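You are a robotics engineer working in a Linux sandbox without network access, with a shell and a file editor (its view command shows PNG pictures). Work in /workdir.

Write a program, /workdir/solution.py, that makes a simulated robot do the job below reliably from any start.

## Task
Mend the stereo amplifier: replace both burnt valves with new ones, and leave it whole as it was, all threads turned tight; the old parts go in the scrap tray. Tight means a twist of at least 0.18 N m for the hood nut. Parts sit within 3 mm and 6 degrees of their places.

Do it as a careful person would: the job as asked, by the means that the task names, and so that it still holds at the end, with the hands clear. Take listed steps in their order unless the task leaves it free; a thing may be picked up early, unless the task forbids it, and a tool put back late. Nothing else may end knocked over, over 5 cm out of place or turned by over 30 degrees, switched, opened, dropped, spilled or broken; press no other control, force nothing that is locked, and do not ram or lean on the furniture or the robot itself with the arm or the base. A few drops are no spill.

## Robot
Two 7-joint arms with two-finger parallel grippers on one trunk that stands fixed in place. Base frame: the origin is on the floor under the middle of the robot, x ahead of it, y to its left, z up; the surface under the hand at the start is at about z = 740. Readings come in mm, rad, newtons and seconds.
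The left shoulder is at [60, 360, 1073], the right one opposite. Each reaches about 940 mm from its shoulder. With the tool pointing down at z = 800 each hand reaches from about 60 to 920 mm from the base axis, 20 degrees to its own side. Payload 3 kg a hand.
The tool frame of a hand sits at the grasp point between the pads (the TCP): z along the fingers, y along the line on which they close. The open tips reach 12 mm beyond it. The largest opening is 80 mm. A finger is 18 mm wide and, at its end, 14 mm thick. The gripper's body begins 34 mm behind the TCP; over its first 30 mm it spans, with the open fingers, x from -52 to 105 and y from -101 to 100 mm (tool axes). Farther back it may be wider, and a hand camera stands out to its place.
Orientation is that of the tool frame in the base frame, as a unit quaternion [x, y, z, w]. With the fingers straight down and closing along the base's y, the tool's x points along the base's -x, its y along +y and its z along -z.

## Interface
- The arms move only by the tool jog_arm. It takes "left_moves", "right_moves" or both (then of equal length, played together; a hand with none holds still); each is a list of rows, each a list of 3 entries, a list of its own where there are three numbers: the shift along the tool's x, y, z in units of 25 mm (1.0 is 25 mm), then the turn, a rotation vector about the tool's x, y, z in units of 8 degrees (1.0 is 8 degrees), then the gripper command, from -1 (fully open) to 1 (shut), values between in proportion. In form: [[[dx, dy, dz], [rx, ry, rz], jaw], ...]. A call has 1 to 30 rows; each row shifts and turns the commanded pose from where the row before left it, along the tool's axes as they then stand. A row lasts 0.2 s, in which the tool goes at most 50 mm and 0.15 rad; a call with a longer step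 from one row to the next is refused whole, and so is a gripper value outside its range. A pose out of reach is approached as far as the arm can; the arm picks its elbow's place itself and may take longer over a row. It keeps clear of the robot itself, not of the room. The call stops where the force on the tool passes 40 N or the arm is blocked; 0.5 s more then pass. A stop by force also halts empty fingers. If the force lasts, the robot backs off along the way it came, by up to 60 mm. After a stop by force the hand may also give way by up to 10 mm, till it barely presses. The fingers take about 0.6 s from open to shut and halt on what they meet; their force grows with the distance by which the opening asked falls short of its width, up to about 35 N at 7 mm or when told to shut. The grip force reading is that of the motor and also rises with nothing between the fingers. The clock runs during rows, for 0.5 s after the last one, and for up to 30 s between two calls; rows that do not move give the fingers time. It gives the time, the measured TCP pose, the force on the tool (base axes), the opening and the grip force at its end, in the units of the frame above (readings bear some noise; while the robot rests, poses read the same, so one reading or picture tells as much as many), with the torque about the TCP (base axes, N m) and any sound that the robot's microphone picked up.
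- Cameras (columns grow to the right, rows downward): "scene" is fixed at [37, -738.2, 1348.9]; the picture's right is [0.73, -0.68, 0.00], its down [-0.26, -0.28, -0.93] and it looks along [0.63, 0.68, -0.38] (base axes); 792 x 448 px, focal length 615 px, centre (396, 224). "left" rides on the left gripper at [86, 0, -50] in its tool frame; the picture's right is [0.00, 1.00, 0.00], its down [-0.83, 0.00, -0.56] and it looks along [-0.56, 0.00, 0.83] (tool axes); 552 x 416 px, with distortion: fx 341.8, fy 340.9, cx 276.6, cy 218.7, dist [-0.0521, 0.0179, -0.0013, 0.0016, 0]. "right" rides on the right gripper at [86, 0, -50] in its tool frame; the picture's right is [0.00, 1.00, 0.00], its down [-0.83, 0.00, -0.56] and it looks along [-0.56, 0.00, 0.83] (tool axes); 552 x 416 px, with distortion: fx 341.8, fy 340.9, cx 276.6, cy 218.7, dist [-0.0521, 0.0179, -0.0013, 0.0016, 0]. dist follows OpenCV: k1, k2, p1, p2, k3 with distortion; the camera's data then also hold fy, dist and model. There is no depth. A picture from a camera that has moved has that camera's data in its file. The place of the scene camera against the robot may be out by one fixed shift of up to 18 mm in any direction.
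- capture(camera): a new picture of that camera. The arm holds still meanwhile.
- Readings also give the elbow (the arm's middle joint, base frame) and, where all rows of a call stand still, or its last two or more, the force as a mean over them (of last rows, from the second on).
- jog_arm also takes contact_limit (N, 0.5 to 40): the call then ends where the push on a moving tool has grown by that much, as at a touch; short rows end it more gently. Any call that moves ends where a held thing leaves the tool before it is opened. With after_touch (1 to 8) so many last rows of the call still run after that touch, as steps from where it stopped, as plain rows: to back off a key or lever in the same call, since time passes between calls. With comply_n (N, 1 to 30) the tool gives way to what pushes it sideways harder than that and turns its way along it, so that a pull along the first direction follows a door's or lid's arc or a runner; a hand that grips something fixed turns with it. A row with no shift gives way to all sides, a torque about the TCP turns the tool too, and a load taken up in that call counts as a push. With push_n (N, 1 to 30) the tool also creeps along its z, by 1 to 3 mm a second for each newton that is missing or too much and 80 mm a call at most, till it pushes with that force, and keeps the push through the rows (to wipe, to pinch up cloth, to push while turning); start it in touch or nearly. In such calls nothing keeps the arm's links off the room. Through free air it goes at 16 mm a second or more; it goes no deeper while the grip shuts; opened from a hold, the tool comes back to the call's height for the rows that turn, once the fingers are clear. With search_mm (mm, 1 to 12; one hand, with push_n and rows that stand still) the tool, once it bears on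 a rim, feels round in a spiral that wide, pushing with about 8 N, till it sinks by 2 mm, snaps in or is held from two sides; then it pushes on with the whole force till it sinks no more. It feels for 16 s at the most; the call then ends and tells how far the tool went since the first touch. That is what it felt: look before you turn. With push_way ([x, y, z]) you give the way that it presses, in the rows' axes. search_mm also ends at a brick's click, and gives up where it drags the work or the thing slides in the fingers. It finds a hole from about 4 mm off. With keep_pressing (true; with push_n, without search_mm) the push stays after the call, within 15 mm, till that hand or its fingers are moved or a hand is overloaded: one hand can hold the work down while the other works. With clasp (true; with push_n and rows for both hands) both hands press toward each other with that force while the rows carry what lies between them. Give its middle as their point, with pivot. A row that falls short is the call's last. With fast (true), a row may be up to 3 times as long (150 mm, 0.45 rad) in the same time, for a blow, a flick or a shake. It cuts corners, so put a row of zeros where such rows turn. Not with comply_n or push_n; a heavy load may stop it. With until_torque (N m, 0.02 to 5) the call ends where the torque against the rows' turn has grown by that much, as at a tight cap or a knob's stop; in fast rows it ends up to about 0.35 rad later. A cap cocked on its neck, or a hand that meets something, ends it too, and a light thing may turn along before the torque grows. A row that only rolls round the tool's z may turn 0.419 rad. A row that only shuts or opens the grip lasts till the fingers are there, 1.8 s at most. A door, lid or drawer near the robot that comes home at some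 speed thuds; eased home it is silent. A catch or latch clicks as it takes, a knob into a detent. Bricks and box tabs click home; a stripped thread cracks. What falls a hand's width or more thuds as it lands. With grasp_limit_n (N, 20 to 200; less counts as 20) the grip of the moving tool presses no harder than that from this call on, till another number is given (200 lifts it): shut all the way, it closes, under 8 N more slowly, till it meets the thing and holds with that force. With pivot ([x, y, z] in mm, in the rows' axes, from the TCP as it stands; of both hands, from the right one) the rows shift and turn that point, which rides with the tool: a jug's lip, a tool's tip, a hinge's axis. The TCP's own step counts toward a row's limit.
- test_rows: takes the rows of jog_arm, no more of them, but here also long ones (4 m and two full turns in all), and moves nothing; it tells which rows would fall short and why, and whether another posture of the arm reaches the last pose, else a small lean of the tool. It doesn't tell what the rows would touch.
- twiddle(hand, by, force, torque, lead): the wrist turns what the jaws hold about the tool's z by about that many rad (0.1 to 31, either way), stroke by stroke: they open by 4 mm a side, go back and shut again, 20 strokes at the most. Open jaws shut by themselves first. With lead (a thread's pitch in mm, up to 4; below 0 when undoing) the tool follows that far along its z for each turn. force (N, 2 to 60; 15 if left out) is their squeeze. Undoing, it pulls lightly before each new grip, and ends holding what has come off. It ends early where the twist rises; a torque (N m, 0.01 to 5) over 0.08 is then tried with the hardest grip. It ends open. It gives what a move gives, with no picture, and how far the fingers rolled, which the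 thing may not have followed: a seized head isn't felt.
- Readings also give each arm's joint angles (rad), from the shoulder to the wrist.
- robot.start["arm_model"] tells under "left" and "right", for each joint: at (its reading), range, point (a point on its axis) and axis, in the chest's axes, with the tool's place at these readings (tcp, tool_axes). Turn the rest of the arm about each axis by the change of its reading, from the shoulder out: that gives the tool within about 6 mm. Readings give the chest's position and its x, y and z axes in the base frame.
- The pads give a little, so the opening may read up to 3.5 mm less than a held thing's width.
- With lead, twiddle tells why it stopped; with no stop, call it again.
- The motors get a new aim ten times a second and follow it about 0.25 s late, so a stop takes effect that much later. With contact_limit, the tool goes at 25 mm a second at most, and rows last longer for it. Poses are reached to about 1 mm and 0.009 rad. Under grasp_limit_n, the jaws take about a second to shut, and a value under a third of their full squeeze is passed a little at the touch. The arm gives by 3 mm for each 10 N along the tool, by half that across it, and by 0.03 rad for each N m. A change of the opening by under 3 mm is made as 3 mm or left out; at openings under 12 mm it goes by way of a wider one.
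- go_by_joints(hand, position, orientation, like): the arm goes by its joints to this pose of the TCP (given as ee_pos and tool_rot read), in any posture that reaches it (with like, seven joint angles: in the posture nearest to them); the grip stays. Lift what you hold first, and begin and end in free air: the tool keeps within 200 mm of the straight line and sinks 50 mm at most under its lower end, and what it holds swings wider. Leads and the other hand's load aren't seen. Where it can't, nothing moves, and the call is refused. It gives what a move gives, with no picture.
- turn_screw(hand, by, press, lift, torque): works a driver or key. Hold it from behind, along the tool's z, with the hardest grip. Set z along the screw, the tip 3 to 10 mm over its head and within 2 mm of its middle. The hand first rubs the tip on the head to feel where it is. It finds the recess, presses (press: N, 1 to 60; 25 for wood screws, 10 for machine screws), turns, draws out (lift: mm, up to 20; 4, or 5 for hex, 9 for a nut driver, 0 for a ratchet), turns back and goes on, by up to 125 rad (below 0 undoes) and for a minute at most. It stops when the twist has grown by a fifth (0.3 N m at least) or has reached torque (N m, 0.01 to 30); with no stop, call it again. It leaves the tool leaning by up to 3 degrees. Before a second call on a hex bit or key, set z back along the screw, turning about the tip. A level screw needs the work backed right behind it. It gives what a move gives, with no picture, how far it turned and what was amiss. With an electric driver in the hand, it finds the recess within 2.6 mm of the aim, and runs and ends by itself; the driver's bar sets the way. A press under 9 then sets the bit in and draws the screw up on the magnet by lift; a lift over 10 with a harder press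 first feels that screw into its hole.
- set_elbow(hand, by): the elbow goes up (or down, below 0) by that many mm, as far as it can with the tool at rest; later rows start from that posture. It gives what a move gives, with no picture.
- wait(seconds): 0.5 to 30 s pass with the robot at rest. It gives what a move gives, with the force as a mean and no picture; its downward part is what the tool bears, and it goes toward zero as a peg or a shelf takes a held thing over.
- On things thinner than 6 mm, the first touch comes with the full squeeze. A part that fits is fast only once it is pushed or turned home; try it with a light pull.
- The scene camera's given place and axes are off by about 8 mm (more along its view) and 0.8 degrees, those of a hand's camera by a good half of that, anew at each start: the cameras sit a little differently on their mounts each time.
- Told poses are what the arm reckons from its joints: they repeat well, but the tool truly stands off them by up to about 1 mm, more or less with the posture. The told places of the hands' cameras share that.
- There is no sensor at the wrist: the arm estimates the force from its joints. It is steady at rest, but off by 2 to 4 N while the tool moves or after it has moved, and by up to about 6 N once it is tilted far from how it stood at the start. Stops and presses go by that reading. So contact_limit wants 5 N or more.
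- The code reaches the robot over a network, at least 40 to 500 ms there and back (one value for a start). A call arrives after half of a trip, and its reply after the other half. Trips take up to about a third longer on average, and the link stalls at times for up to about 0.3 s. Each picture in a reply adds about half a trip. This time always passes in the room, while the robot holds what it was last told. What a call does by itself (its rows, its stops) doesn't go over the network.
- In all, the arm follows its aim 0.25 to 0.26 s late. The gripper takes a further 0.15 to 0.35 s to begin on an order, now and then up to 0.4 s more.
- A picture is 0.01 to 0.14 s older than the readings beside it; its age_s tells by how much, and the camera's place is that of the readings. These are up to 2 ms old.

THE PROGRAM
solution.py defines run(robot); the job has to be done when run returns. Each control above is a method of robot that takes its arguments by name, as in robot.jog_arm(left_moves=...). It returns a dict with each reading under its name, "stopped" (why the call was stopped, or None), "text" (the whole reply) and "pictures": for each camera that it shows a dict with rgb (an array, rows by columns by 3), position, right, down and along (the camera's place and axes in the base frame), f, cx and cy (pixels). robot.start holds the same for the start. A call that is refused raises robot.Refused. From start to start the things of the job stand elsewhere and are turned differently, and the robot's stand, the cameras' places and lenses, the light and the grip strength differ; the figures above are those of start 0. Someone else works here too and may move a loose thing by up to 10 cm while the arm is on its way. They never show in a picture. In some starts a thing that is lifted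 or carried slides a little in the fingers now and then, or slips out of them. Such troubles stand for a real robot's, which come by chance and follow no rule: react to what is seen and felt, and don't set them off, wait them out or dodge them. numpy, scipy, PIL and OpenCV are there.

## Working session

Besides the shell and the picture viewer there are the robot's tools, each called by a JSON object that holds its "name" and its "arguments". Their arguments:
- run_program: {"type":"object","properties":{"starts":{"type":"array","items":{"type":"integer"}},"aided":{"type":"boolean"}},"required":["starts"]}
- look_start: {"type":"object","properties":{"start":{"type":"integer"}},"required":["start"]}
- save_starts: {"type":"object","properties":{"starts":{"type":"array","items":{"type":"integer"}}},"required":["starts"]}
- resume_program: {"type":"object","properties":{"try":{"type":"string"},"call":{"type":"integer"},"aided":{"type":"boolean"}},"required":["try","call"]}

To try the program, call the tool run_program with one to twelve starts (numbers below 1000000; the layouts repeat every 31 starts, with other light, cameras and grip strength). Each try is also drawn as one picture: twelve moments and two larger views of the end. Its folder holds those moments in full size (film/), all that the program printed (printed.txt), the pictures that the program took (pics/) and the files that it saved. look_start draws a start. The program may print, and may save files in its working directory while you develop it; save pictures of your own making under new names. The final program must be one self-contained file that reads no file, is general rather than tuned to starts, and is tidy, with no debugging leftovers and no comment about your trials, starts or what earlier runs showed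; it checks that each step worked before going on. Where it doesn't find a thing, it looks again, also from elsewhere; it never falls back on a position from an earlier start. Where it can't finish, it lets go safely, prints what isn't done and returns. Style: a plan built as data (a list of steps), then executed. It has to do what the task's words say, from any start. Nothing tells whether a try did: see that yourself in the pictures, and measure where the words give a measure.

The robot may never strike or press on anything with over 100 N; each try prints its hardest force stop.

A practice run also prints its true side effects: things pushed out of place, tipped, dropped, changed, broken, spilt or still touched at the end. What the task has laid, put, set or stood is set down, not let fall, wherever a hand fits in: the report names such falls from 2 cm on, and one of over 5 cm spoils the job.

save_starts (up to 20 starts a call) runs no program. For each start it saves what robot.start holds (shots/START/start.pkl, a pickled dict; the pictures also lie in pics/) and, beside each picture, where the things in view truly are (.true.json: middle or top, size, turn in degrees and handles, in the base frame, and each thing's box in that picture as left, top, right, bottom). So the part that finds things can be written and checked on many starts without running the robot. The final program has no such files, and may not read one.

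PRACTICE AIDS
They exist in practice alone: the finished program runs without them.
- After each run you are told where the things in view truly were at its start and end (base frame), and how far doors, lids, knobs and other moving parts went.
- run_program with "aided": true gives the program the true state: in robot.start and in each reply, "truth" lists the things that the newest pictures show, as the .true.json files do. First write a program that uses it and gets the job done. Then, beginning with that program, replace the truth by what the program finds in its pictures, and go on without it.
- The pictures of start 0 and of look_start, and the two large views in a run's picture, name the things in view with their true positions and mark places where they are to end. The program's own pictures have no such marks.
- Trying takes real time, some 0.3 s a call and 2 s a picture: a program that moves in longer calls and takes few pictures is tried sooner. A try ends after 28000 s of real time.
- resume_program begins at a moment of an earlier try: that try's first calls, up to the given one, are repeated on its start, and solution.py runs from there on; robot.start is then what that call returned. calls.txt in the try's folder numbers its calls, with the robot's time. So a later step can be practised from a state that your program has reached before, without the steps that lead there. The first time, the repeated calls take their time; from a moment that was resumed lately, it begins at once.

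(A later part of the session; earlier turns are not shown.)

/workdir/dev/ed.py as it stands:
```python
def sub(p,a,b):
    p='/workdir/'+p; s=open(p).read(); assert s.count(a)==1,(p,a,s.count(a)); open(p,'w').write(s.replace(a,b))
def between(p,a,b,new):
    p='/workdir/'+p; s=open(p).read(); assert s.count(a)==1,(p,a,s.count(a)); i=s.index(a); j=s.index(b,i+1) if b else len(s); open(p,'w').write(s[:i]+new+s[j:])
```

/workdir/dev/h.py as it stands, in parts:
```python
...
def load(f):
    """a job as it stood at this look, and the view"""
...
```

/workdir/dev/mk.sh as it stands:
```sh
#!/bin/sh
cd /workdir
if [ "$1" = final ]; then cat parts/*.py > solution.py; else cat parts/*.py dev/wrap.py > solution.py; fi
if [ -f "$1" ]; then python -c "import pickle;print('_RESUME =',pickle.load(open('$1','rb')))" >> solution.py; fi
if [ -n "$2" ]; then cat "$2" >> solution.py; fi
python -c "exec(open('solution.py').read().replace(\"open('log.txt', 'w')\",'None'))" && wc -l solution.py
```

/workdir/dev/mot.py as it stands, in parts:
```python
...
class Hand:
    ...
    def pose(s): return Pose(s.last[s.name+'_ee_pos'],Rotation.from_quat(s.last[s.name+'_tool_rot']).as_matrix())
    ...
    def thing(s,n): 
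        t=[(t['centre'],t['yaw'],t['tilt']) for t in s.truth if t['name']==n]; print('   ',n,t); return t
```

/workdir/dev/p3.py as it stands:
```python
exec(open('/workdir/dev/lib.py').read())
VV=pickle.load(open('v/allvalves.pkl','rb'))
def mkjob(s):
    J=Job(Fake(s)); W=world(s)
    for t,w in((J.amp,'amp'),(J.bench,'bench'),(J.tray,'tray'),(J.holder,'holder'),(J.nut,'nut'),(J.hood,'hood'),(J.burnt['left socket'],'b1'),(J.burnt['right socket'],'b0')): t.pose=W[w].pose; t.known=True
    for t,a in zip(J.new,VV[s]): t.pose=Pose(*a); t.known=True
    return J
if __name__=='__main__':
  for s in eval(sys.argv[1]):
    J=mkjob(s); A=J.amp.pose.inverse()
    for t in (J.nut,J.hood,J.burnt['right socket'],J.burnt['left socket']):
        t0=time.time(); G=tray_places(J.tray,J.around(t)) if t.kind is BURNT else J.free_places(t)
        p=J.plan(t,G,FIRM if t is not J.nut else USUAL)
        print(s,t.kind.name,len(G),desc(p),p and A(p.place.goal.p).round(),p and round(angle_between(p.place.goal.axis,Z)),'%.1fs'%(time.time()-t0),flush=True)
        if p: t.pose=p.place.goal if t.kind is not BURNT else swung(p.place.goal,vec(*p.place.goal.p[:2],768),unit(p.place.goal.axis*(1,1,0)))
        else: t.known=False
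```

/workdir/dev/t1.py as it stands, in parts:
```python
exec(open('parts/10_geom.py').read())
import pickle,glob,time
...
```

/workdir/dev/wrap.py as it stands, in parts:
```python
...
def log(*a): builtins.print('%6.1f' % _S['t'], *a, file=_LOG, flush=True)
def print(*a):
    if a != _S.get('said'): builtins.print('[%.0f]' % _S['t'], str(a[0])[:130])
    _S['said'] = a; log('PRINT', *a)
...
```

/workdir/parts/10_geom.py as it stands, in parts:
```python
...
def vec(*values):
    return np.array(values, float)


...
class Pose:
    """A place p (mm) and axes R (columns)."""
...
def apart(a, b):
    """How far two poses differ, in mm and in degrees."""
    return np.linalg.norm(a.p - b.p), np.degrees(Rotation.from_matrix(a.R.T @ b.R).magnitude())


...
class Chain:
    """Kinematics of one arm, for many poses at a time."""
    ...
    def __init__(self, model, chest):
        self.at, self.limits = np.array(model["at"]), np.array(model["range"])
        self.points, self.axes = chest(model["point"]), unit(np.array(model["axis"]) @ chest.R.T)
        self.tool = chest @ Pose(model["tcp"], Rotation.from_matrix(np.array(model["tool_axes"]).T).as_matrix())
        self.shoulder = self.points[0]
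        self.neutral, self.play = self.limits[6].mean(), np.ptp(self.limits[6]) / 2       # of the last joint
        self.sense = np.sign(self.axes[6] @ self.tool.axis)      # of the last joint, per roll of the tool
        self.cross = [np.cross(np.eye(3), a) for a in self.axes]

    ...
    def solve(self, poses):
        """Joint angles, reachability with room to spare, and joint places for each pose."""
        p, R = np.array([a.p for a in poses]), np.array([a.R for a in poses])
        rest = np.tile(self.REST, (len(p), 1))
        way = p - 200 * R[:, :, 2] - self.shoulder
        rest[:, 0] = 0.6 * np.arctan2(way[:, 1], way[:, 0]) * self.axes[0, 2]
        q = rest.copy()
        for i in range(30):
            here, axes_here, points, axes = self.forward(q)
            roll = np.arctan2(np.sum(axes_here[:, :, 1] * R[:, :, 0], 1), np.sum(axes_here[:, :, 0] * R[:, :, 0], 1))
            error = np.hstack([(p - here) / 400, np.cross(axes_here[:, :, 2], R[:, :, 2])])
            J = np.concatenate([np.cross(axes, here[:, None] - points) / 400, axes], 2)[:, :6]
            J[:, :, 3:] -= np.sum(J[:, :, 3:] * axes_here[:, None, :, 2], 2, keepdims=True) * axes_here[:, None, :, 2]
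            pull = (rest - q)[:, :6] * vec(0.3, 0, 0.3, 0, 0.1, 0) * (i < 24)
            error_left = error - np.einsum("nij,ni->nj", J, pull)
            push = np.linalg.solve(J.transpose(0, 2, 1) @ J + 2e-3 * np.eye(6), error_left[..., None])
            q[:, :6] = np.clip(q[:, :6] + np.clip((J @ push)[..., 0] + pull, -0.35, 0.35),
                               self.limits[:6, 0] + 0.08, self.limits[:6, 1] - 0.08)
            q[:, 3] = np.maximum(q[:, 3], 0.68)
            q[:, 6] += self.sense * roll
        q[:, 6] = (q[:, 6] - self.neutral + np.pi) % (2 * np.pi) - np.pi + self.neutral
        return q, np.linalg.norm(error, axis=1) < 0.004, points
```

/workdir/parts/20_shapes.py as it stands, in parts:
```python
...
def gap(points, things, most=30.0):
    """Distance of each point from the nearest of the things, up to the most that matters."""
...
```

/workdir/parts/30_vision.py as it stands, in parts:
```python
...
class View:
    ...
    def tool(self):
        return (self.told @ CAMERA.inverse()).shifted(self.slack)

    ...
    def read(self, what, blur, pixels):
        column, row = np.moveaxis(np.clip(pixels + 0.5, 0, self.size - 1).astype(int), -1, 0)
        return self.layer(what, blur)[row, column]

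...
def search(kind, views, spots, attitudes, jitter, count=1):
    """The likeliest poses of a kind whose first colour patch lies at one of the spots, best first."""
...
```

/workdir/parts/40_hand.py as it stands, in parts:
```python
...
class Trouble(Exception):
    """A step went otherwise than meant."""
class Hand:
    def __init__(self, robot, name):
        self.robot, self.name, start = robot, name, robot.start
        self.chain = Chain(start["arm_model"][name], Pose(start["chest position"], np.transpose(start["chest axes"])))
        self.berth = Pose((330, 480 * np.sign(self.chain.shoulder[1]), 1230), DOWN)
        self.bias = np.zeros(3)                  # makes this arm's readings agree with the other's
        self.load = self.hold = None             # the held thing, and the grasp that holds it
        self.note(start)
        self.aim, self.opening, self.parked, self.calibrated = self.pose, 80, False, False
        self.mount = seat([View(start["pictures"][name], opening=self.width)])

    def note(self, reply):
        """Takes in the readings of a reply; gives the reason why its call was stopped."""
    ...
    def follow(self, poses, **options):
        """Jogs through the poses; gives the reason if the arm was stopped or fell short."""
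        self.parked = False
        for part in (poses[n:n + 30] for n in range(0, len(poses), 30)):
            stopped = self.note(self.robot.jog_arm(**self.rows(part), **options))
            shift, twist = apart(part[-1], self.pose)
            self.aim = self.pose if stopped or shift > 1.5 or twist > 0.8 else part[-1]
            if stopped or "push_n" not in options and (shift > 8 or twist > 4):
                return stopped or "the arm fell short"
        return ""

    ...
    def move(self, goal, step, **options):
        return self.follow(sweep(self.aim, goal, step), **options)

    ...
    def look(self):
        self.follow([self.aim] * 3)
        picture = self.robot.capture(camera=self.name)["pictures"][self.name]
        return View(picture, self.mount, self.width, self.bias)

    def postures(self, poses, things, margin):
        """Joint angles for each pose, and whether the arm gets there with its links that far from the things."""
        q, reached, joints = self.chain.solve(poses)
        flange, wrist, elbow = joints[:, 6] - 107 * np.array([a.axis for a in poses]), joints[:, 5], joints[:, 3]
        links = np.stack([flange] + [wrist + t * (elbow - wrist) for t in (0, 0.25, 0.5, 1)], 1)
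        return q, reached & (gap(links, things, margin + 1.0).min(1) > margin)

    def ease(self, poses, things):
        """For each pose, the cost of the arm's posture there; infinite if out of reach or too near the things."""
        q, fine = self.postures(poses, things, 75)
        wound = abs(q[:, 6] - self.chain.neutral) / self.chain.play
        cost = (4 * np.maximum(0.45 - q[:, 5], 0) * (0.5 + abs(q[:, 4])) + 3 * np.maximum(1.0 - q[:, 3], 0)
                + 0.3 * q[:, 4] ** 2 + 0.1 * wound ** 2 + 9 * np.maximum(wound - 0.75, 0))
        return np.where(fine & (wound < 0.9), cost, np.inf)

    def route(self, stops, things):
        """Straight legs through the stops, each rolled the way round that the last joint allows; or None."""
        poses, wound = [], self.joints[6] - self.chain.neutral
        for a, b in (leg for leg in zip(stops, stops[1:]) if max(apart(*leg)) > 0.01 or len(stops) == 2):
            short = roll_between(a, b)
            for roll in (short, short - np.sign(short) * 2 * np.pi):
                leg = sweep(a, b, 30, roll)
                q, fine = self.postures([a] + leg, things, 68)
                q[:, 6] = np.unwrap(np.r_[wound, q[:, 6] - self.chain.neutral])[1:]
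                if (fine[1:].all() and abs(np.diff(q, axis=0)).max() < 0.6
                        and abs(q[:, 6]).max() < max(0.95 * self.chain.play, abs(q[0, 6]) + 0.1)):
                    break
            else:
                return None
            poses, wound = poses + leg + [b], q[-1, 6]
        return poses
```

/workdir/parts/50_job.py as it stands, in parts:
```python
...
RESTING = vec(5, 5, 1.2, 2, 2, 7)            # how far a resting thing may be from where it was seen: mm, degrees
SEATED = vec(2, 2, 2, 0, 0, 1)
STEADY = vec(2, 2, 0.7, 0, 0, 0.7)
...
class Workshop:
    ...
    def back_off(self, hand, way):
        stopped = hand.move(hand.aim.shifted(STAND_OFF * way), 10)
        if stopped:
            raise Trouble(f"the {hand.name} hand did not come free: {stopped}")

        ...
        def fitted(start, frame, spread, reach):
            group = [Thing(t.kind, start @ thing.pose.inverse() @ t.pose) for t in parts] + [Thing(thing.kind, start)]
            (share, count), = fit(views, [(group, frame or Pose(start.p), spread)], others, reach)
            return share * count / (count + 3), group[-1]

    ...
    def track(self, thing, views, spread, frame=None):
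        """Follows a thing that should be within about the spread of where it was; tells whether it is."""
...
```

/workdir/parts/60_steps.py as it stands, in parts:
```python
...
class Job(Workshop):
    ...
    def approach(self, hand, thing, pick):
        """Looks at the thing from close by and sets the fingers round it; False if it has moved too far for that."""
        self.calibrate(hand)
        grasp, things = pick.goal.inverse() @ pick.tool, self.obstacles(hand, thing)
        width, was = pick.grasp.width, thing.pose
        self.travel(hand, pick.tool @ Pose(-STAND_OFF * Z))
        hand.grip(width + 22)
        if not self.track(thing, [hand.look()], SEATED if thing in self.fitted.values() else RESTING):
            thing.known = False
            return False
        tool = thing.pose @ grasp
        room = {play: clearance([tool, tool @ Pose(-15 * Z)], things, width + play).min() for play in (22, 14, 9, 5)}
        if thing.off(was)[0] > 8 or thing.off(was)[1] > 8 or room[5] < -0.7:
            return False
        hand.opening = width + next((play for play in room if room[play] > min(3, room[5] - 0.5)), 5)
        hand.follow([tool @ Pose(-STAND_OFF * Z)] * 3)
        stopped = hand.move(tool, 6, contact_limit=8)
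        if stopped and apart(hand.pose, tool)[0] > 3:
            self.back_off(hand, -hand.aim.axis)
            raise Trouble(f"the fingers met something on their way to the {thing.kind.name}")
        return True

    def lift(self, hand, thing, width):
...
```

View /workdir/v/a.png

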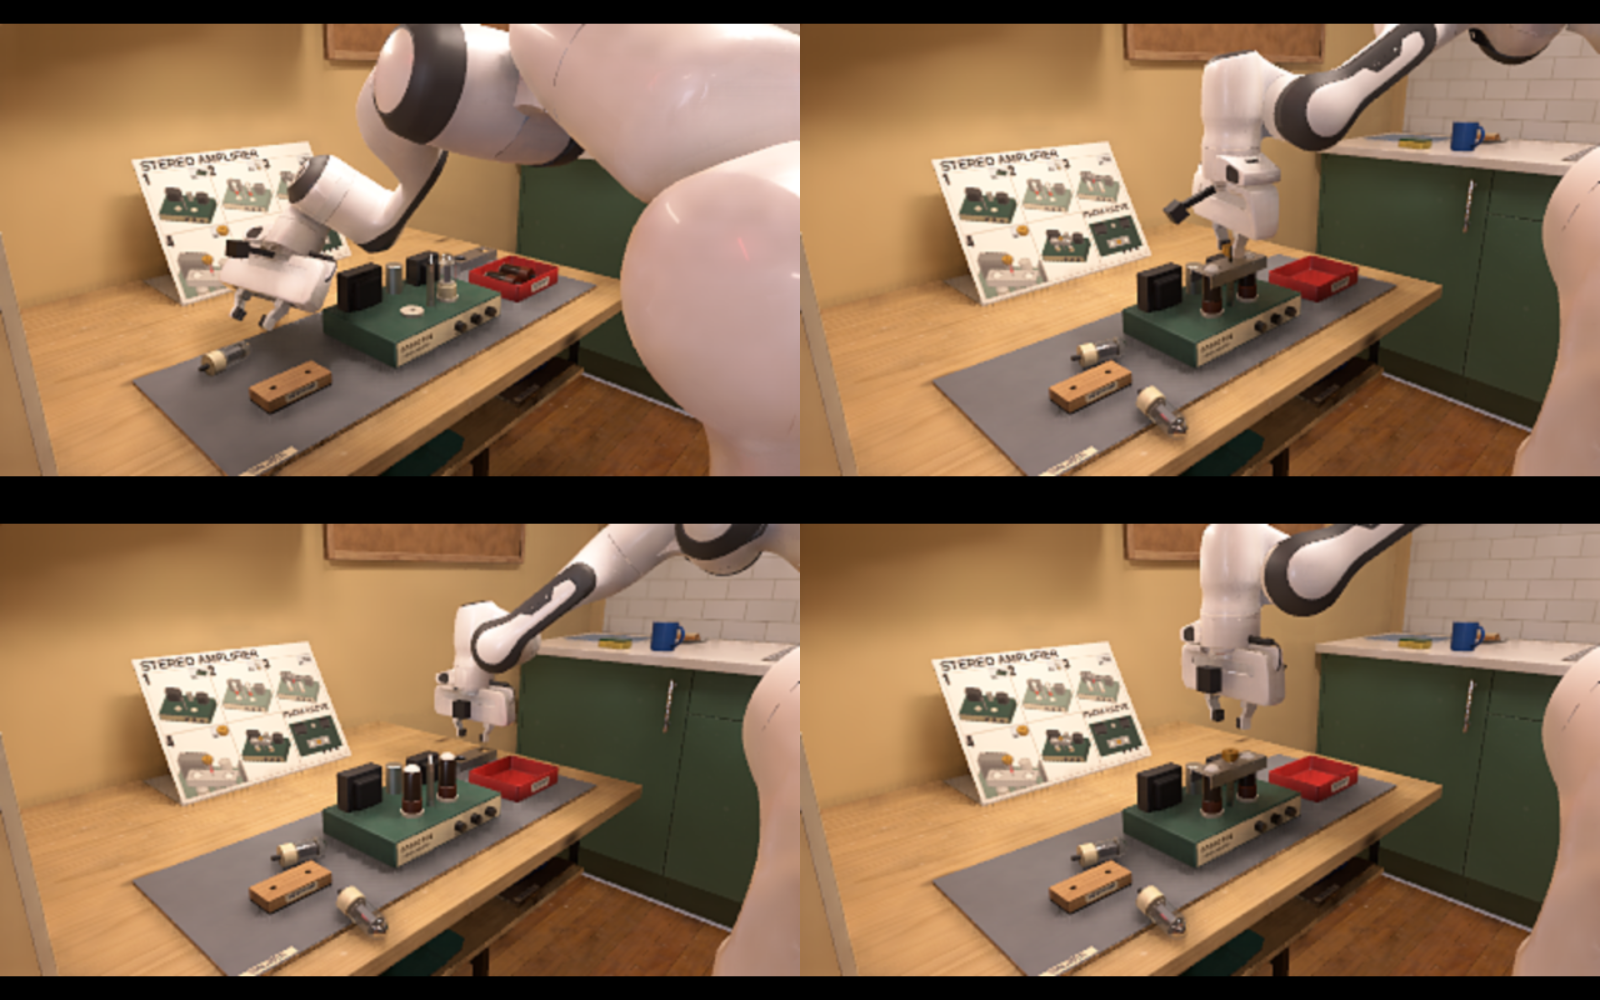

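```bash
cd /workdir; cat > dev/brief.sh <<'EOF'
#!/bin/sh
# short view of a log: brief.sh run [from [to]]
awk -v a=${2:-0} -v b=${3:-99999} '$1>=a && $1<=b' /workdir/runs/$1/log.txt | grep -v "settle\|  look \|approach -> True\|lifted\|seated" | sed -e "s/ (true tilt/ (t/; s/{'[a-z]*_moves': /{/; s/stopped in row \([0-9]*\) ([a-z]* hand): /@\1 /; s/the force on the tool changed.*/TOUCH/; s/; the commanded pose.*|/ |/; s/ q \[[^]]*\]//; s/  */ /g" | cut -c1-${W:-170}
EOF
chmod +x dev/brief.sh; dev/brief.sh 019_start2 330 | grep -v "contact_limit': 8\|hover ->"; grep -h "settle" runs/019_start*/log.txt | awk '{print $7,$8,$3}' | head -0
```

```text
 367.8 #81 twiddle {'hand': 'right', 'by': -31, 'force': 25, 'lead': np.float64(-1.0)} [551.2 0.9 903.1] F [-0.5 -0.9 -0.6] w 24.6 | it has come off its thread and is sti
 370.8 recover
 372.2 hover right [ 712.1 -188.9 755.6] cost 0.7
 381.3 seen nut [ 711.7 -189.3 782.8] tilt 1.0 dir 113 ERR [-1.3 0.7 -0.2] (t 1 yaw 135.0) moved 2.9 mm 1.0 deg
 386.2 #91 jog_arm {12, 'contact_limit': 5} [ 712.8 -187.1 767. ] F [ 0.4 -0.4 1.2] w 24.4 | @12 TOUCH
 386.9 release nut [ 711.6 -187.8 755.9] tilt 0.1 dir 87 ERR [-1.4 0.2 -0.1] (t 0 yaw 135.0) w 24.4
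 391.0 seen nut [ 711.6 -187.8 756.4] tilt 0.0 dir -98 ERR [-1.4 0.2 0.4] (t 0 yaw 135.0) moved 0.5 mm 0.1 deg
 391.0 STEP take off the hood and set it aside #96
 391.0 approach right hood [552.9 3.1 862.1] tilt 0.0 yaw -0.0 ERR [0.9 1.1 0.1] (t 0 yaw -89.0) lean 0 cost 1.3 [ 0. 0. -7.]
 398.3 seen hood [550.6 2.5 861.8] tilt 0.0 yaw 1.0 ERR [-1.4 0.5 -0.2] (t 0 yaw -89.0) moved 2.4 mm 1.0 deg
 405.9 hover right [ 728.3 -332.9 768.6] cost 3.1
 411.8 seen hood [ 730.3 -332.2 787.7] tilt 0.4 yaw 0.1 ERR [-0.7 0.8 -0.3] (t 0 yaw -90.0) moved 0.3 mm 0.2 deg
 416.9 #112 jog_arm {12, 'contact_limit': 5} [ 729.2 -331.8 762.6] F [ 0. -0.6 -0.2] w 43.9 | @12 TOUCH
 417.6 release hood [ 728.5 -332.8 758.7] tilt 0.4 yaw 0.1 ERR [-1.5 1.2 -0.3] (t 1 yaw -90.0) w 43.9
 421.8 seen hood [ 728.7 -332.4 757.9] tilt 0.1 yaw 0.2 ERR [-1.3 1.6 -0.1] (t 0 yaw -90.0) moved 1.0 mm 0.5 deg
 421.8 STEP put the right burnt valve in the scrap tray #117
 421.8 approach right burnt valve [552.9 -38.9 833.6] tilt 0.0 dir -107 ERR [ 0.9 1.1 -0.4] (t 0 yaw -89.0) lean 45 cost 0.6 [ 0. 0. 14.]
 435.6 seen burnt valve [549. -36. 831.3] tilt 0.0 dir -107 ERR [-3. 4. -2.7] (t 0 yaw -89.0) moved 5.4 mm 0.0 deg
 443.2 #126 jog_arm {6} [550.6 -37.1 900.9] F [-0.2 -0.3 -2. ] w 27.9 | None | pop 
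 443.2 hover right [ 577.1 -300.6 768.6] cost 2.2
 448.8 seen burnt valve [ 578.4 -300.9 860.8] tilt 78.5 dir -0 ERR [-0.6 1.1 -3.2] (t 78 yaw 111.0) moved 2.7 mm 0.7 deg
 448.8 seen tray [ 577.8 -276.7 765.3] tilt 0.0 yaw -0.0 ERR [-1.2 1.3 0.3] (t 0 yaw -90.0) moved 1.5 mm 0.0 deg
 454.9 #133 jog_arm {12, 'contact_limit': 5} [ 590.9 -301.3 772.5] F [ 1.5 -0.8 -0.3] w 27.9 | @12 TOUCH
 455.7 release burnt valve [ 577.2 -301.2 771. ] tilt 78.2 dir 0 ERR [-0.8 0.8 -4. ] (t 78 yaw 112.0) w 27.9
 458.7 review [ 577.8 -276.7 767.8]
 466.9 seen tray [ 577.9 -276.7 764. ] tilt 0.0 yaw -0.0 ERR [-1.1 1.3 -1. ] (t 0 yaw -90.0) moved 1.3 mm 0.0 deg
 466.9 sight 1.11 burnt valve [ 581.7 -296.1 765.3] tilt 92.0 dir -1 ERR [-1.3 0.9 -1.7] (t 92 yaw 88.0)
 466.9 seen burnt valve [ 581.7 -296.1 765.3] tilt 92.0 dir -1 ERR [-1.3 0.9 -1.7] (t 92 yaw 88.0) moved 8.9 mm 13.9 deg
 466.9 STEP put the left burnt valve in the scrap tray #144
 466.9 approach right burnt valve [552.9 45.1 833.6] tilt 0.0 dir -107 ERR [ 1.9 1.1 -0.4] (t 0 yaw -89.0) lean 30 cost 1.6 [ 0. 0. 30.]
 480.1 seen burnt valve [548.2 45.8 830.9] tilt 0.0 dir -107 ERR [-2.8 1.8 -3.1] (t 0 yaw -89.0) moved 5.5 mm 0.0 deg
 480.1 approach -> False
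 480.1 approach left burnt valve [548.2 45.8 830.9] tilt 0.0 dir -107 ERR [-2.8 1.8 -3.1] (t 0 yaw -89.0) lean 30 cost 0.7 [-2. 0. 17.5]
 500.1 seen burnt valve [548.5 42.1 832. ] tilt 0.0 dir -107 ERR [-2.5 -1.9 -2. ] (t 0 yaw -89.0) moved 3.8 mm 0.0 deg
 507.6 #160 jog_arm {6} [549.1 44.1 903.7] F [-0.5 -0.2 0.4] w 28.1 | None | pop 
 507.6 hover left [ 582.4 -240.7 775.3] cost 3.3
 513.8 seen burnt valve [ 580.2 -240.6 866.6] tilt 66.3 dir -179 ERR [-0.8 0.4 -1.4] (t 64 yaw -127.0) moved 3.0 mm 2.6 deg
 513.8 seen tray [ 578.6 -276.3 766. ] tilt 0.0 yaw 0.2 ERR [-0.4 1.7 1. ] (t 0 yaw -90.0) moved 2.2 mm 0.2 deg
 520.1 #167 jog_arm {12, 'contact_limit': 5} [ 570.6 -241.5 787.1] F [ 1.1 -1.3 -0.6] w 28.1 | @12 TOUCH
 520.8 release burnt valve [ 582.8 -240.3 778.9] tilt 64.3 dir -180 ERR [-1.2 0.7 -1.1] (t 62 yaw -129.0) w 28.1
 523.7 review [ 578.6 -276.3 768.5]
 540.0 seen tray [ 578. -276.9 764.1] tilt 0.0 yaw -0.1 ERR [-1. 1.1 -0.9] (t 0 yaw -90.0) moved 2.0 mm 0.2 deg
 540.0 sight 1.10 burnt valve [ 581.1 -238.8 766.6] tilt 92.0 dir 179 ERR [-0.9 1.2 -1.4] (t 92 yaw -88.0)
 540.0 seen burnt valve [ 581.1 -238.8 766.6] tilt 92.0 dir 179 ERR [-0.9 1.2 -1.4] (t 92 yaw -88.0) moved 12.5 mm 27.7 deg
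 540.0 seen burnt valve [ 581.9 -296.1 766.2] tilt 92.0 dir -1 ERR [-1.1 0.9 -1.8] (t 92 yaw 88.0) moved 0.9 mm 0.1 deg
 540.0 STEP plug a new valve into the right socket #180
 540.0 approach left new valve [630.1 259.6 762.6] tilt 92.0 dir 92 ERR [ 7.1 1.6 -1.4] (t 92 yaw 178.0) lean -105 cost 0.4 [3.9 0. 5. ]
 578.7 seen new valve [621.4 259.6 764. ] tilt 92.0 dir 92 ERR [-1.6 1.6 0. ] (t 92 yaw 178.0) moved 8.9 mm 0.3 deg
 578.7 approach -> False
 578.7 approach left new valve [621.4 259.6 764. ] tilt 92.0 dir 92 ERR [-1.6 1.6 0. ] (t 92 yaw 178.0) lean -90 cost 3.6 [ 10. 0. -20.]
 591.8 seen new valve [621.4 259.2 763.6] tilt 92.0 dir 92 ERR [-1.6 1.2 -0.4] (t 92 yaw 178.0) moved 0.6 mm 0.1 deg
 599.7 hover left [695.6 243.1 763.6] cost 6.9
 604.2 seen new valve [696.4 242.4 791.2] tilt 92.9 dir 179 ERR [ 0.4 0.4 -1.8] (t 92 yaw -93.0) moved 2.5 mm 0.9 deg
 609.2 #203 jog_arm {12, 'contact_limit': 5} [715.3 241.7 774.5] F [-0.7 0.2 2.8] w 30.4 | None | 
 609.9 release new valve [696.1 242. 761.5] tilt 92.1 dir 180 ERR [ 0.1 -0. -2.5] (t 91 yaw -92.0) w 30.4
 613.8 seen new valve [694. 245.7 763.3] tilt 92.0 dir -180 ERR [-1. 0.7 0.3] (t 92 yaw -93.0) moved 4.7 mm 0.1 deg
 613.8 approach right new valve [694. 245.7 763.3] tilt 92.0 dir -180 ERR [-1. 0.7 0.3] (t 92 yaw -93.0) lean 45 cost 2.1 [-2.8 0. 16.8]
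 631.8 seen new valve [693.5 245.4 764.1] tilt 92.0 dir -180 ERR [-1.5 0.4 1.1] (t 92 yaw -93.0) moved 1.0 mm 0.1 deg
 639.6 hover right [552.9 -38.9 833.6] cost 2.6
 646.6 seen new valve [552.8 -38.9 860. ] tilt 1.1 dir -68 ERR [-0.2 -0.9 -0. ] (t 0 yaw -93.0) moved 0.9 mm 1.1 deg
 646.6 seen amplifier [578.9 2.5 816.7] tilt 0.0 yaw 0.9 ERR [-1.1 0.5 -0.3] (t 0 yaw -89.0) moved 2.3 mm 0.9 deg
 649.2 #226 jog_arm {4, 'contact_limit': 6} [553. -42.2 866.7] F [-0.9 -0.6 -0.1] w 27.9 | None | 
 653.3 #227 jog_arm {5, 'push_n': 22, 'search_mm': 4} [554.4 -43.1 852.6] F [-0.3 -0.6 0.2] w 27.9 | @5 it sank and bears again, or is held from two sides | snap 
 653.3 release new valve [552.3 -40.6 834. ] tilt 1.0 dir -34 ERR [-0.7 -0.6 -0. ] (t 0 yaw -93.0) w 27.9
 657.4 seen new valve [552.2 -41. 833.2] tilt 1.2 dir -65 ERR [-0.8 -1. -0.8] (t 0 yaw -93.0) moved 0.9 mm 0.6 deg
 657.4 STEP plug a new valve into the left socket #231
 657.4 approach left new valve [573.3 189.8 762.9] tilt 92.0 dir -0 ERR [-0.7 3.8 -1.1] (t 92 yaw -79.0) lean 90 cost 6.8 [-16. 0. -20.]
 675.9 seen new valve [573.8 187.2 763.3] tilt 92.0 dir 1 ERR [-0.2 1.2 -0.7] (t 92 yaw -79.0) moved 2.7 mm 0.8 deg
 683.3 hover left [679.5 307.1 763.6] cost 9.3
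 687.0 seen new valve [680. 307.3 795.3] tilt 92.1 dir -60 ERR [-1. 1.3 0.3] (t 92 yaw -134.0) moved 1.0 mm 0.1 deg
 692.2 #249 jog_arm {12, 'contact_limit': 5} [671.4 324.4 779.1] F [0.2 1.1 0.1] w 29.7 | @12 TOUCH
 692.9 release new valve [680.7 307.5 763.5] tilt 92.0 dir -60 ERR [-1.3 1.5 0.5] (t 92 yaw -135.0) w 29.7
 697.0 seen new valve [680.1 306.4 763.1] tilt 92.0 dir -60 ERR [-0.9 0.4 0.1] (t 92 yaw -140.0) moved 1.3 mm 0.0 deg
 697.0 approach left new valve [680.1 306.4 763.1] tilt 92.0 dir -60 ERR [-0.9 0.4 0.1] (t 92 yaw -140.0) lean 45 cost 1.6 [-2.8 0. 24.8]
 702.7 seen new valve [679.7 306. 763.6] tilt 92.0 dir -60 ERR [-1.3 -0. 0.6] (t 92 yaw -140.0) moved 0.7 mm 0.2 deg
 710.6 hover left [550.3 44. 833.7] cost 2.0
 717.0 seen new valve [548.5 42.8 862. ] tilt 0.5 dir -126 ERR [-0.5 -0.2 0. ] (t 1 yaw 71.0) moved 1.4 mm 0.5 deg
 717.0 seen amplifier [578.4 2.7 817.5] tilt 0.0 yaw 1.1 ERR [-1.6 0.7 0.5] (t 0 yaw -89.0) moved 1.0 mm 0.2 deg
 719.8 #269 jog_arm {4, 'contact_limit': 6} [552. 47. 872.8] F [-0.5 0.4 1.5] w 28.1 | None | 
 723.6 #270 jog_arm {5, 'push_n': 22, 'search_mm': 4} [552.3 47.1 858.1] F [-0.7 1.5 4.8] w 28.1 | @5 it sank and bears again, or is held from two sides | snap 
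 723.6 release new valve [549.8 43.7 833.9] tilt 0.5 dir -44 ERR [-1.2 -0.3 -0.1] (t 0 yaw 71.0) w 28.1
 727.7 seen new valve [549.9 44.7 833.3] tilt 0.4 dir 156 ERR [-1.1 0.7 -0.7] (t 0 yaw 71.0) moved 1.2 mm 0.9 deg
 727.7 STEP put the hood back on #274
 727.7 approach right hood [ 728.7 -332.4 757.9] tilt 0.1 yaw 0.2 ERR [-1.3 1.6 -0.1] (t 0 yaw -90.0) lean 0 cost 1.0 [ 0. 0. -7.]
 740.0 seen hood [ 728.9 -332.7 758.2] tilt 0.2 yaw 0.2 ERR [-1.1 1.3 0.2] (t 0 yaw -90.0) moved 0.4 mm 0.1 deg
 748.1 hover right [550.4 2.2 873.5] cost 2.4
 754.2 seen hood [551.3 2.9 887.4] tilt 0.2 yaw 1.0 ERR [-0.7 0.9 -0.6] (t 0 yaw -89.0) moved 0.3 mm 0.1 deg
 754.2 seen amplifier [578.7 2.6 816.3] tilt 0.0 yaw 1.1 ERR [-1.3 0.6 -0.7] (t 0 yaw -89.0) moved 1.3 mm 0.0 deg
 758.2 #291 jog_arm {9, 'contact_limit': 5} [552.3 2. 866.6] F [ 0.7 -1.6 0.9] w 43.9 | @9 TOUCH
 758.2 release hood [551.4 1.8 861.9] tilt 0.4 yaw 1.0 ERR [-0.6 0.8 -1.1] (t 0 yaw -89.0) w 43.9
 762.2 seen hood [551.5 2.4 861.8] tilt 0.0 yaw 0.9 ERR [-0.5 1.4 -0.2] (t 0 yaw -89.0) moved 0.5 mm 0.4 deg
 762.2 STEP screw the hood nut on tight #295
 762.2 approach right nut [ 711.6 -187.8 756.4] tilt 0.0 dir -98 ERR [-1.4 0.2 0.4] (t 0 yaw 135.0) lean 0 cost 0.0 [0. 0. 7.5]
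 768.7 seen nut [ 711.8 -187.7 756.3] tilt 0.0 dir -98 ERR [-1.2 0.3 0.3] (t 0 yaw 135.0) moved 0.2 mm 0.0 deg
 776.3 hover right [550.7 2.1 886.3] cost 0.0
 781.5 seen nut [549.9 0.5 910.4] tilt 0.6 dir 77 ERR [-1.1 0.5 -0.6] (t 0 yaw 150.0) moved 0.6 mm 0.5 deg
 781.5 seen amplifier [579.4 2.8 816.2] tilt 0.0 yaw 1.1 ERR [-0.6 0.8 -0.8] (t 0 yaw -89.0) moved 0.7 mm 0.1 deg
 785.5 #310 jog_arm {9, 'contact_limit': 5} [551.6 2.9 895.5] F [ 2.1 -1. 0.8] w 24.4 | @9 TOUCH
 838.0 #311 twiddle {'hand': 'right', 'by': 12, 'force': 25, 'lead': np.float64(1.0), 'torque': 0.3} [551.6 1.9 893.5] F [ 0.1 -0.7 -0.8] w 38.5 | None | 12.008
 839.8 approach right nut [550.8 2. 884.9] tilt 0.2 dir -176 ERR [-1.2 0. -0.1] (t 0 yaw -177.0) lean 0 cost 0.0 [0. 0. 7.5]
 844.7 seen nut [550.7 2.6 884.4] tilt 0.2 dir -176 ERR [-1.3 0.6 -0.6] (t 0 yaw -177.0) moved 0.7 mm 0.0 deg
 915.4 #320 twiddle {'hand': 'right', 'by': 31, 'force': 25, 'lead': np.float64(1.0), 'torque': 0.3} [552.2 1.8 890.8] F [ 0.3 -0.9 -0.2] w 39.4 | None | 18.151
 917.2 approach right nut [550.7 2.6 881.5] tilt 0.2 dir -176 ERR [-1.3 0.6 -0.5] (t 0 yaw -130.0) lean 0 cost 0.0 [0. 0. 7.5]
 924.5 seen nut [550.5 2.8 881.3] tilt 0.2 dir -176 ERR [-1.5 0.8 -0.7] (t 0 yaw -130.0) moved 0.4 mm 0.0 deg
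 968.4 #329 twiddle {'hand': 'right', 'by': 31, 'force': 25, 'lead': np.float64(1.0), 'torque': 0.3} [551.6 1.9 889.8] F [ 1.8 -1.6 -1.4] w 38.7 | the twist at the wrist 
 971.3 seen nut [551.8 2.7 879. ] tilt 3.9 dir -175 ERR [-0.2 0.7 -2. ] (t 0 yaw 125.0) moved 1.6 mm 3.7 deg
 971.3 STEP take the hands clear #332
 976.5 PRINT The amplifier is mended.
```

```bash
cd /workdir; cat > /tmp/e.py <<'EOF'
exec(open('/workdir/dev/ed.py').read())
sub('parts/10_geom.py','''        """Joint angles, reachability with room to spare, and joint places for each pose."""''','''        """For each pose: joint angles, reachability with room to spare, and points in the middle of the links."""''')
sub('parts/10_geom.py','''        return q, np.linalg.norm(error, axis=1) < 0.004, points
''','''        wrist, forearm, aside = points[:, 5], points[:, 3] - points[:, 5], self.inward * axes[:, 5]
        links = [points[:, 6] - 107 * R[:, :, 2], wrist + 75 * aside, wrist + 0.25 * forearm + 45 * aside]
        links += [wrist + t * forearm for t in (0, 0.25, 0.5, 1)]
        return q, np.linalg.norm(error, axis=1) < 0.004, np.stack(links, 1)
''')
sub('parts/10_geom.py','''        self.cross = [''','''        self.inward = -np.sign(self.axes[5, 1] * self.shoulder[1])       # the forearm bulges on that side of the wrist
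        self.cross = [''')
between('parts/40_hand.py','''        q, reached, joints = self.chain.solve(poses)''','''        return q, reached &''','''        q, reached, links = self.chain.solve(poses)
''')
sub('parts/40_hand.py','''        return np.where(fine & (wound < 0.9), cost, np.inf)''','''        for snag in self.snags:
            cost += [4 * (np.linalg.norm(a(Z * -150) - snag(Z * -150)) < 50) for a in poses]
        return np.where(fine & (wound < 0.9), cost, np.inf)''')
sub('parts/40_hand.py','''        self.note(start)
''','''        self.snags = []                          # poses that the hand could not get to
        self.note(start)
''')
sub('parts/40_hand.py','''                return stopped or "the arm fell short"
''','''                if "blocked" in stopped or not stopped:
                    self.snags.append(poses[-1])
                return stopped or "the arm fell short"
''')
between('parts/60_steps.py','''        if not self.track(thing, [hand.look()], SEATED''','''        tool = thing.pose @ grasp''','''        view, fitted = hand.look(), thing in self.fitted.values()
        if fitted:
            self.track(self.amp, [view], STEADY)
        if not self.track(thing, [view], SEATED if fitted else RESTING):
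            thing.known = False
            return False
''')
between('parts/60_steps.py','''        stopped = hand.move(tool, 6, contact_limit=8)''','''        return True''','''        hand.move(tool, 6, contact_limit=8)
        if apart(hand.pose, tool)[0] > 4:
            hand.snags.append(tool)
            self.back_off(hand, -hand.aim.axis)
            raise Trouble(f"the hand met something on its way to the {thing.kind.name}")
''')
sub('parts/50_job.py','SEATED = vec(2, 2, 2, 0, 0, 1)','SEATED = vec(0.6, 0.6, 1, 0, 0, 0.5)')
EOF
python /tmp/e.py; export OMP_NUM_THREADS=1
cat > dev/stats.py <<'EOF'
# scores of track / sight by kind and context
import re,sys,glob,collections
import numpy as np
S=collections.defaultdict(list)
for pat in sys.argv[1:]:
  for f in sorted(glob.glob(f'/workdir/runs/{pat}/log.txt')):
    ctx='';sc=[]
    for l in open(f):
        w=l.split()
        if len(w)<3 : continue
        if w[1] in('approach','hover','release','review','FIND','STEP') and w[2]!='->': ctx=w[1]
        if w[1]=='settle': sc.append(float(w[2])); cnt=w[3]
        if w[1]=='sight':
            m=re.search(r'ERR \[([^\]]*)\]',l); e=np.linalg.norm([float(x) for x in m.group(1).split()]) if m else 99
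            S[w[3],'sight','true' if e<6 else 'false'].append(float(w[2])); sc=[]
        if w[1] in('seen','NOT') and sc:
            m=re.search(r'ERR \[([^\]]*)\]',l); e=np.linalg.norm([float(x) for x in m.group(1).split()]) if m else 99
            S[w[2] if w[1]=='seen' else w[3],ctx,'true' if e<6 else 'false'].append(max(sc)); sc=[]
for k in sorted(S):
    v=sorted(S[k]); print(*k,len(v),'low',v[:6],'med %.2f'%np.median(v),'high',v[-3:])
EOF
python dev/stats.py '019*'; python - <<'EOF'
exec(open('/workdir/dev/h.py').read())
st=pickle.load(open('runs/019_start14/start.pkl','rb'))
J,v=load('runs/019_start14/v033.pkl')
for n in('left','right'):
    ch=Chain(st["arm_model"][n], Pose(st["chest position"], np.transpose(st["chest axes"]))); print(n,ch.inward*ch.axes[5])
    if n=='left': print(gap(ch.solve([Pose((753.3,316.2,774.8),v.tool.R)])[2][0],[J.amp],200.))
EOF
```

```text
amplifier hover true 8 low [0.7, 0.75, 0.75, 0.78, 0.8, 0.8] med 0.79 high [0.8, 0.8, 0.82]
burnt approach true 5 low [0.78, 0.81, 0.82, 0.85, 0.86] med 0.82 high [0.82, 0.85, 0.86]
burnt hover true 4 low [0.71, 0.78, 0.82, 0.83] med 0.80 high [0.78, 0.82, 0.83]
burnt review true 2 low [0.91, 0.93] med 0.92 high [0.91, 0.93]
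burnt sight true 4 low [1.06, 1.1, 1.1, 1.11] med 1.10 high [1.1, 1.1, 1.11]
holder sight true 2 low [1.18, 1.19] med 1.19 high [1.18, 1.19]
hood approach true 4 low [0.81, 0.92, 0.95, 0.97] med 0.94 high [0.92, 0.95, 0.97]
hood hover true 4 low [0.7, 0.76, 0.82, 0.89] med 0.79 high [0.76, 0.82, 0.89]
hood release true 4 low [0.8, 0.91, 0.96, 0.98] med 0.94 high [0.91, 0.96, 0.98]
new approach true 11 low [0.68, 0.69, 0.7, 0.71, 0.71, 0.78] med 0.78 high [0.83, 0.88, 0.9]
new hover true 7 low [0.58, 0.71, 0.8, 0.82, 0.83, 0.84] med 0.82 high [0.83, 0.84, 0.84]
new release true 7 low [0.77, 0.78, 0.8, 0.82, 0.83, 0.84] med 0.82 high [0.83, 0.84, 0.85]
new sight true 4 low [1.03, 1.03, 1.05, 1.06] med 1.04 high [1.03, 1.05, 1.06]
nut approach false 1 low [0.04] med 0.04 high [0.04]
nut approach true 16 low [0.66, 0.7, 0.7, 0.73, 0.73, 0.77] med 0.79 high [0.83, 0.84, 0.88]
nut hover true 4 low [0.7, 0.72, 0.74, 0.77] med 0.73 high [0.72, 0.74, 0.77]
nut release true 2 low [0.66, 0.89] med 0.78 high [0.66, 0.89]
nut sight true 1 low [0.99] med 0.99 high [0.99]
tray hover true 4 low [0.86, 0.91, 0.92, 0.92] med 0.92 high [0.91, 0.92, 0.92]
tray review true 4 low [0.97, 0.97, 0.97, 0.98] med 0.97 high [0.97, 0.97, 0.98]
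tray sight false 2 low [0.0, 0.0] med 0.00 high [0.0, 0.0]
tray sight true 2 low [1.16, 1.22] med 1.19 high [1.16, 1.22]
left [-0.09 -1.   -0.  ]
[ 92.27  60.34 143.72 105.44 160.9  200.   200.  ]
right [-0.27  0.96  0.  ]
```

```bash
cd /workdir; export OMP_NUM_THREADS=1; (timeout 570 python dev/p4.py '[0,2,4,8,12,14,16,6,7]' > /tmp/a.txt 2>&1 &  timeout 570 python dev/p4.py '[1,3,18,20,26,29,9,10,11]' > /tmp/b.txt 2>&1; wait); cat /tmp/a.txt /tmp/b.txt | sed 's/nut:.*bur:[^ ]* [^ ]* [^ ]*//' | cut -c1-300
```

```text
0 1173 70s  new:l-90/0.7 >[-65, -160]6.8 new:r45/1.8 new:l90/1.3 >[79, 368]5.0 new:l45/0.9 hoo:l0/0.9 nut:l0/0.1
2 1074 60s  new:l-105/0.4 >[-49, 368]3.3 new:r45/1.1 new:l90/6.6 >[127, 304]9.2 new:l45/1.2 hoo:r0/0.9 nut:r0/0.1
4 990 75s  new:r55/2.3 new:r-105/3.8 >[-65, 368]6.4 new:l45/1.1 hoo:r0/0.9 nut:r0/0.1
8 964 65s  new:l30/0.5 new:l90/4.1 >[111, 368]6.5 new:l45/1.3 hoo:r0/1.4 nut:r0/0.1
12 1146 52s  new:l-105/1.4 >[-65, 192]5.4 new:r45/1.0 new:l90/4.6 >[111, 352]6.9 new:l45/1.2 hoo:r0/0.9 nut:r0/0.1
14 960 40s  new:r45/1.3 new:l90/0.4 >[95, 352]2.8 new:l45/1.2 hoo:r0/0.9 nut:r0/0.1
16 1055 51s  new:l45/0.6 new:r-90/3.6 >[143, 208]6.2 new:l45/1.1 hoo:r0/0.9 nut:r0/0.1
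6 909 44s  new:r55/2.2 new:l45/2.3 hoo:r0/0.9 nut:r0/0.1
7 1089 74s  new:l-105/0.4 >[-65, 368]3.6 new:r55/0.9 new:l90/0.1 >[-65, 368]2.6 new:l45/1.1 hoo:r0/0.9 nut:r0/0.1
1 1021 81s  new:l-105/0.4 >[-65, 368]3.2 new:r45/1.0 new:l45/1.7 hoo:r0/0.9 nut:r0/0.1
3 1020 42s  new:l45/3.2 new:l75/6.7 >[-65, 368]9.3 new:l45/1.0 hoo:r0/0.9 nut:r0/0.1
18 1049 60s  new:r90/0.4 >[-65, 368]3.0 new:r45/0.9 new:r-105/4.1 >[-65, 352]7.1 cal left 2 new:l45/0.9 hoo:r0/1.1 nut:r0/0.3
20 1189 80s  new:l-90/0.8 >[-65, 192]5.4 new:r45/1.7 new:l-90/6.3 >[-65, 224]9.4 new:l45/1.4 hoo:l0/0.9 nut:r0/0.1
26 1118 61s  new:l105/2.3 >[-65, 176]6.3 new:r45/1.3 new:l55/2.2 hoo:l0/1.7 nut:l0/0.1
29 969 38s  new:r45/1.4 new:l90/0.1 >[95, 352]2.3 new:l45/1.2 hoo:r0/0.9 nut:r0/0.1
9 961 52s  new:r45/2.1 new:l90/0.1 >[111, 368]2.5 new:l45/1.3 hoo:r0/1.5 nut:r0/0.1
10 973 63s  new:r45/2.4 new:l55/2.3 hoo:l0/0.9 nut:r0/0.6
11 990 59s  new:r45/2.5 new:l-90/0.4 >[111, 224]2.9 new:l45/1.3 hoo:r0/0.9 nut:r0/0.1
```

```bash
cd /workdir; cat > /tmp/e.py <<'EOF'
exec(open('/workdir/dev/ed.py').read())
between('parts/40_hand.py','''    def postures(self''','''        for snag in''','''    def postures(self, poses, things):
        """For each pose: the joint angles, and how far the middle of the links stays from the things (0: no reach)."""
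        q, reached, links = self.chain.solve(poses)
        return q, reached * gap(links, things, 100.0).min(1)

    def ease(self, poses, things):
        """For each pose, the cost of the arm's posture there; infinite if out of reach or too near the things."""
        q, room = self.postures(poses, things)
        wound = abs(q[:, 6] - self.chain.neutral) / self.chain.play
        cost = (4 * np.maximum(0.45 - q[:, 5], 0) * (0.5 + abs(q[:, 4])) + 3 * np.maximum(1.0 - q[:, 3], 0)
                + 0.3 * q[:, 4] ** 2 + 0.1 * wound ** 2 + 9 * np.maximum(wound - 0.75, 0) + (100 - room) / 15)
''')
sub('parts/40_hand.py','np.where(fine & (wound','np.where((room > 76) & (wound')
sub('parts/40_hand.py','q, fine = self.postures([a] + leg, things, 68)','q, room = self.postures([a] + leg, things)')
sub('parts/40_hand.py','if (fine[1:].all() and','if (room[1:].min() > 68 and')
EOF
python /tmp/e.py; export OMP_NUM_THREADS=1; (timeout 570 python dev/p4.py '[0,4,8]' > /tmp/a.txt 2>&1 &  timeout 570 python dev/p4.py '[18,20,26]' > /tmp/b.txt 2>&1; wait); cat /tmp/a.txt /tmp/b.txt | cut -c1-400; dev/mk.sh
```

```text
0 1173 63s nut:l0/0.1 >[-65, 192]1.7 hoo:l0/1.3 >[-65, 368]3.9 bur:r45/0.5 >[25, -269]2.8 bur:r30/1.1 >[-11, -302]5.2 new:l-90/0.7 >[-65, -160]6.8 new:r45/1.8 new:l90/1.3 >[79, 368]5.0 new:l45/0.9 hoo:l0/0.9 nut:l0/0.1
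4 990 74s nut:r0/0.1 >[159, -192]0.7 hoo:r0/1.3 >[175, -336]3.1 bur:r45/0.5 >[24, -304]2.1 bur:r30/1.6 >[21, -244]3.9 new:r55/2.3 new:r-105/3.8 >[-65, 368]6.4 new:l45/1.1 hoo:r0/0.9 nut:r0/0.1
8 964 64s nut:r0/0.1 >[-65, -176]1.8 hoo:r0/1.3 >[143, -336]4.3 bur:r45/0.5 >[21, -316]2.7 bur:r30/1.0 >[15, -244]4.1 new:l30/0.5 new:l90/4.1 >[111, 368]6.5 new:l45/1.3 hoo:r0/1.4 nut:r0/0.1
18 1049 59s nut:r0/0.1 >[175, -176]0.9 hoo:r0/1.3 >[175, -320]3.3 bur:r45/0.8 >[24, -304]2.3 bur:r30/1.9 >[24, -256]3.8 new:r90/0.4 >[-65, 368]3.0 new:r45/0.9 new:r-105/4.1 >[-65, 352]7.1 cal left 2 new:l45/0.9 hoo:r0/1.1 nut:r0/0.3
20 1189 77s nut:r0/0.2 >[-65, -176]1.8 hoo:l0/1.4 >[-65, 368]4.7 bur:r45/0.5 >[25, -269]2.8 bur:r30/1.1 >[61, -302]5.2 new:l-90/0.8 >[-65, 192]5.4 new:r45/1.7 new:l-90/6.3 >[-65, 208]9.4 new:l45/1.4 hoo:l0/0.9 nut:r0/0.1
26 1118 58s nut:l0/0.1 >[79, 368]1.9 hoo:l0/1.3 >[95, 256]6.2 bur:r45/0.5 >[25, -269]2.8 bur:r30/1.1 >[-11, -302]5.2 new:l105/2.3 >[-65, 176]6.3 new:r45/1.3 new:l55/2.2 hoo:l0/1.7 nut:l0/0.1
1602 solution.py
```

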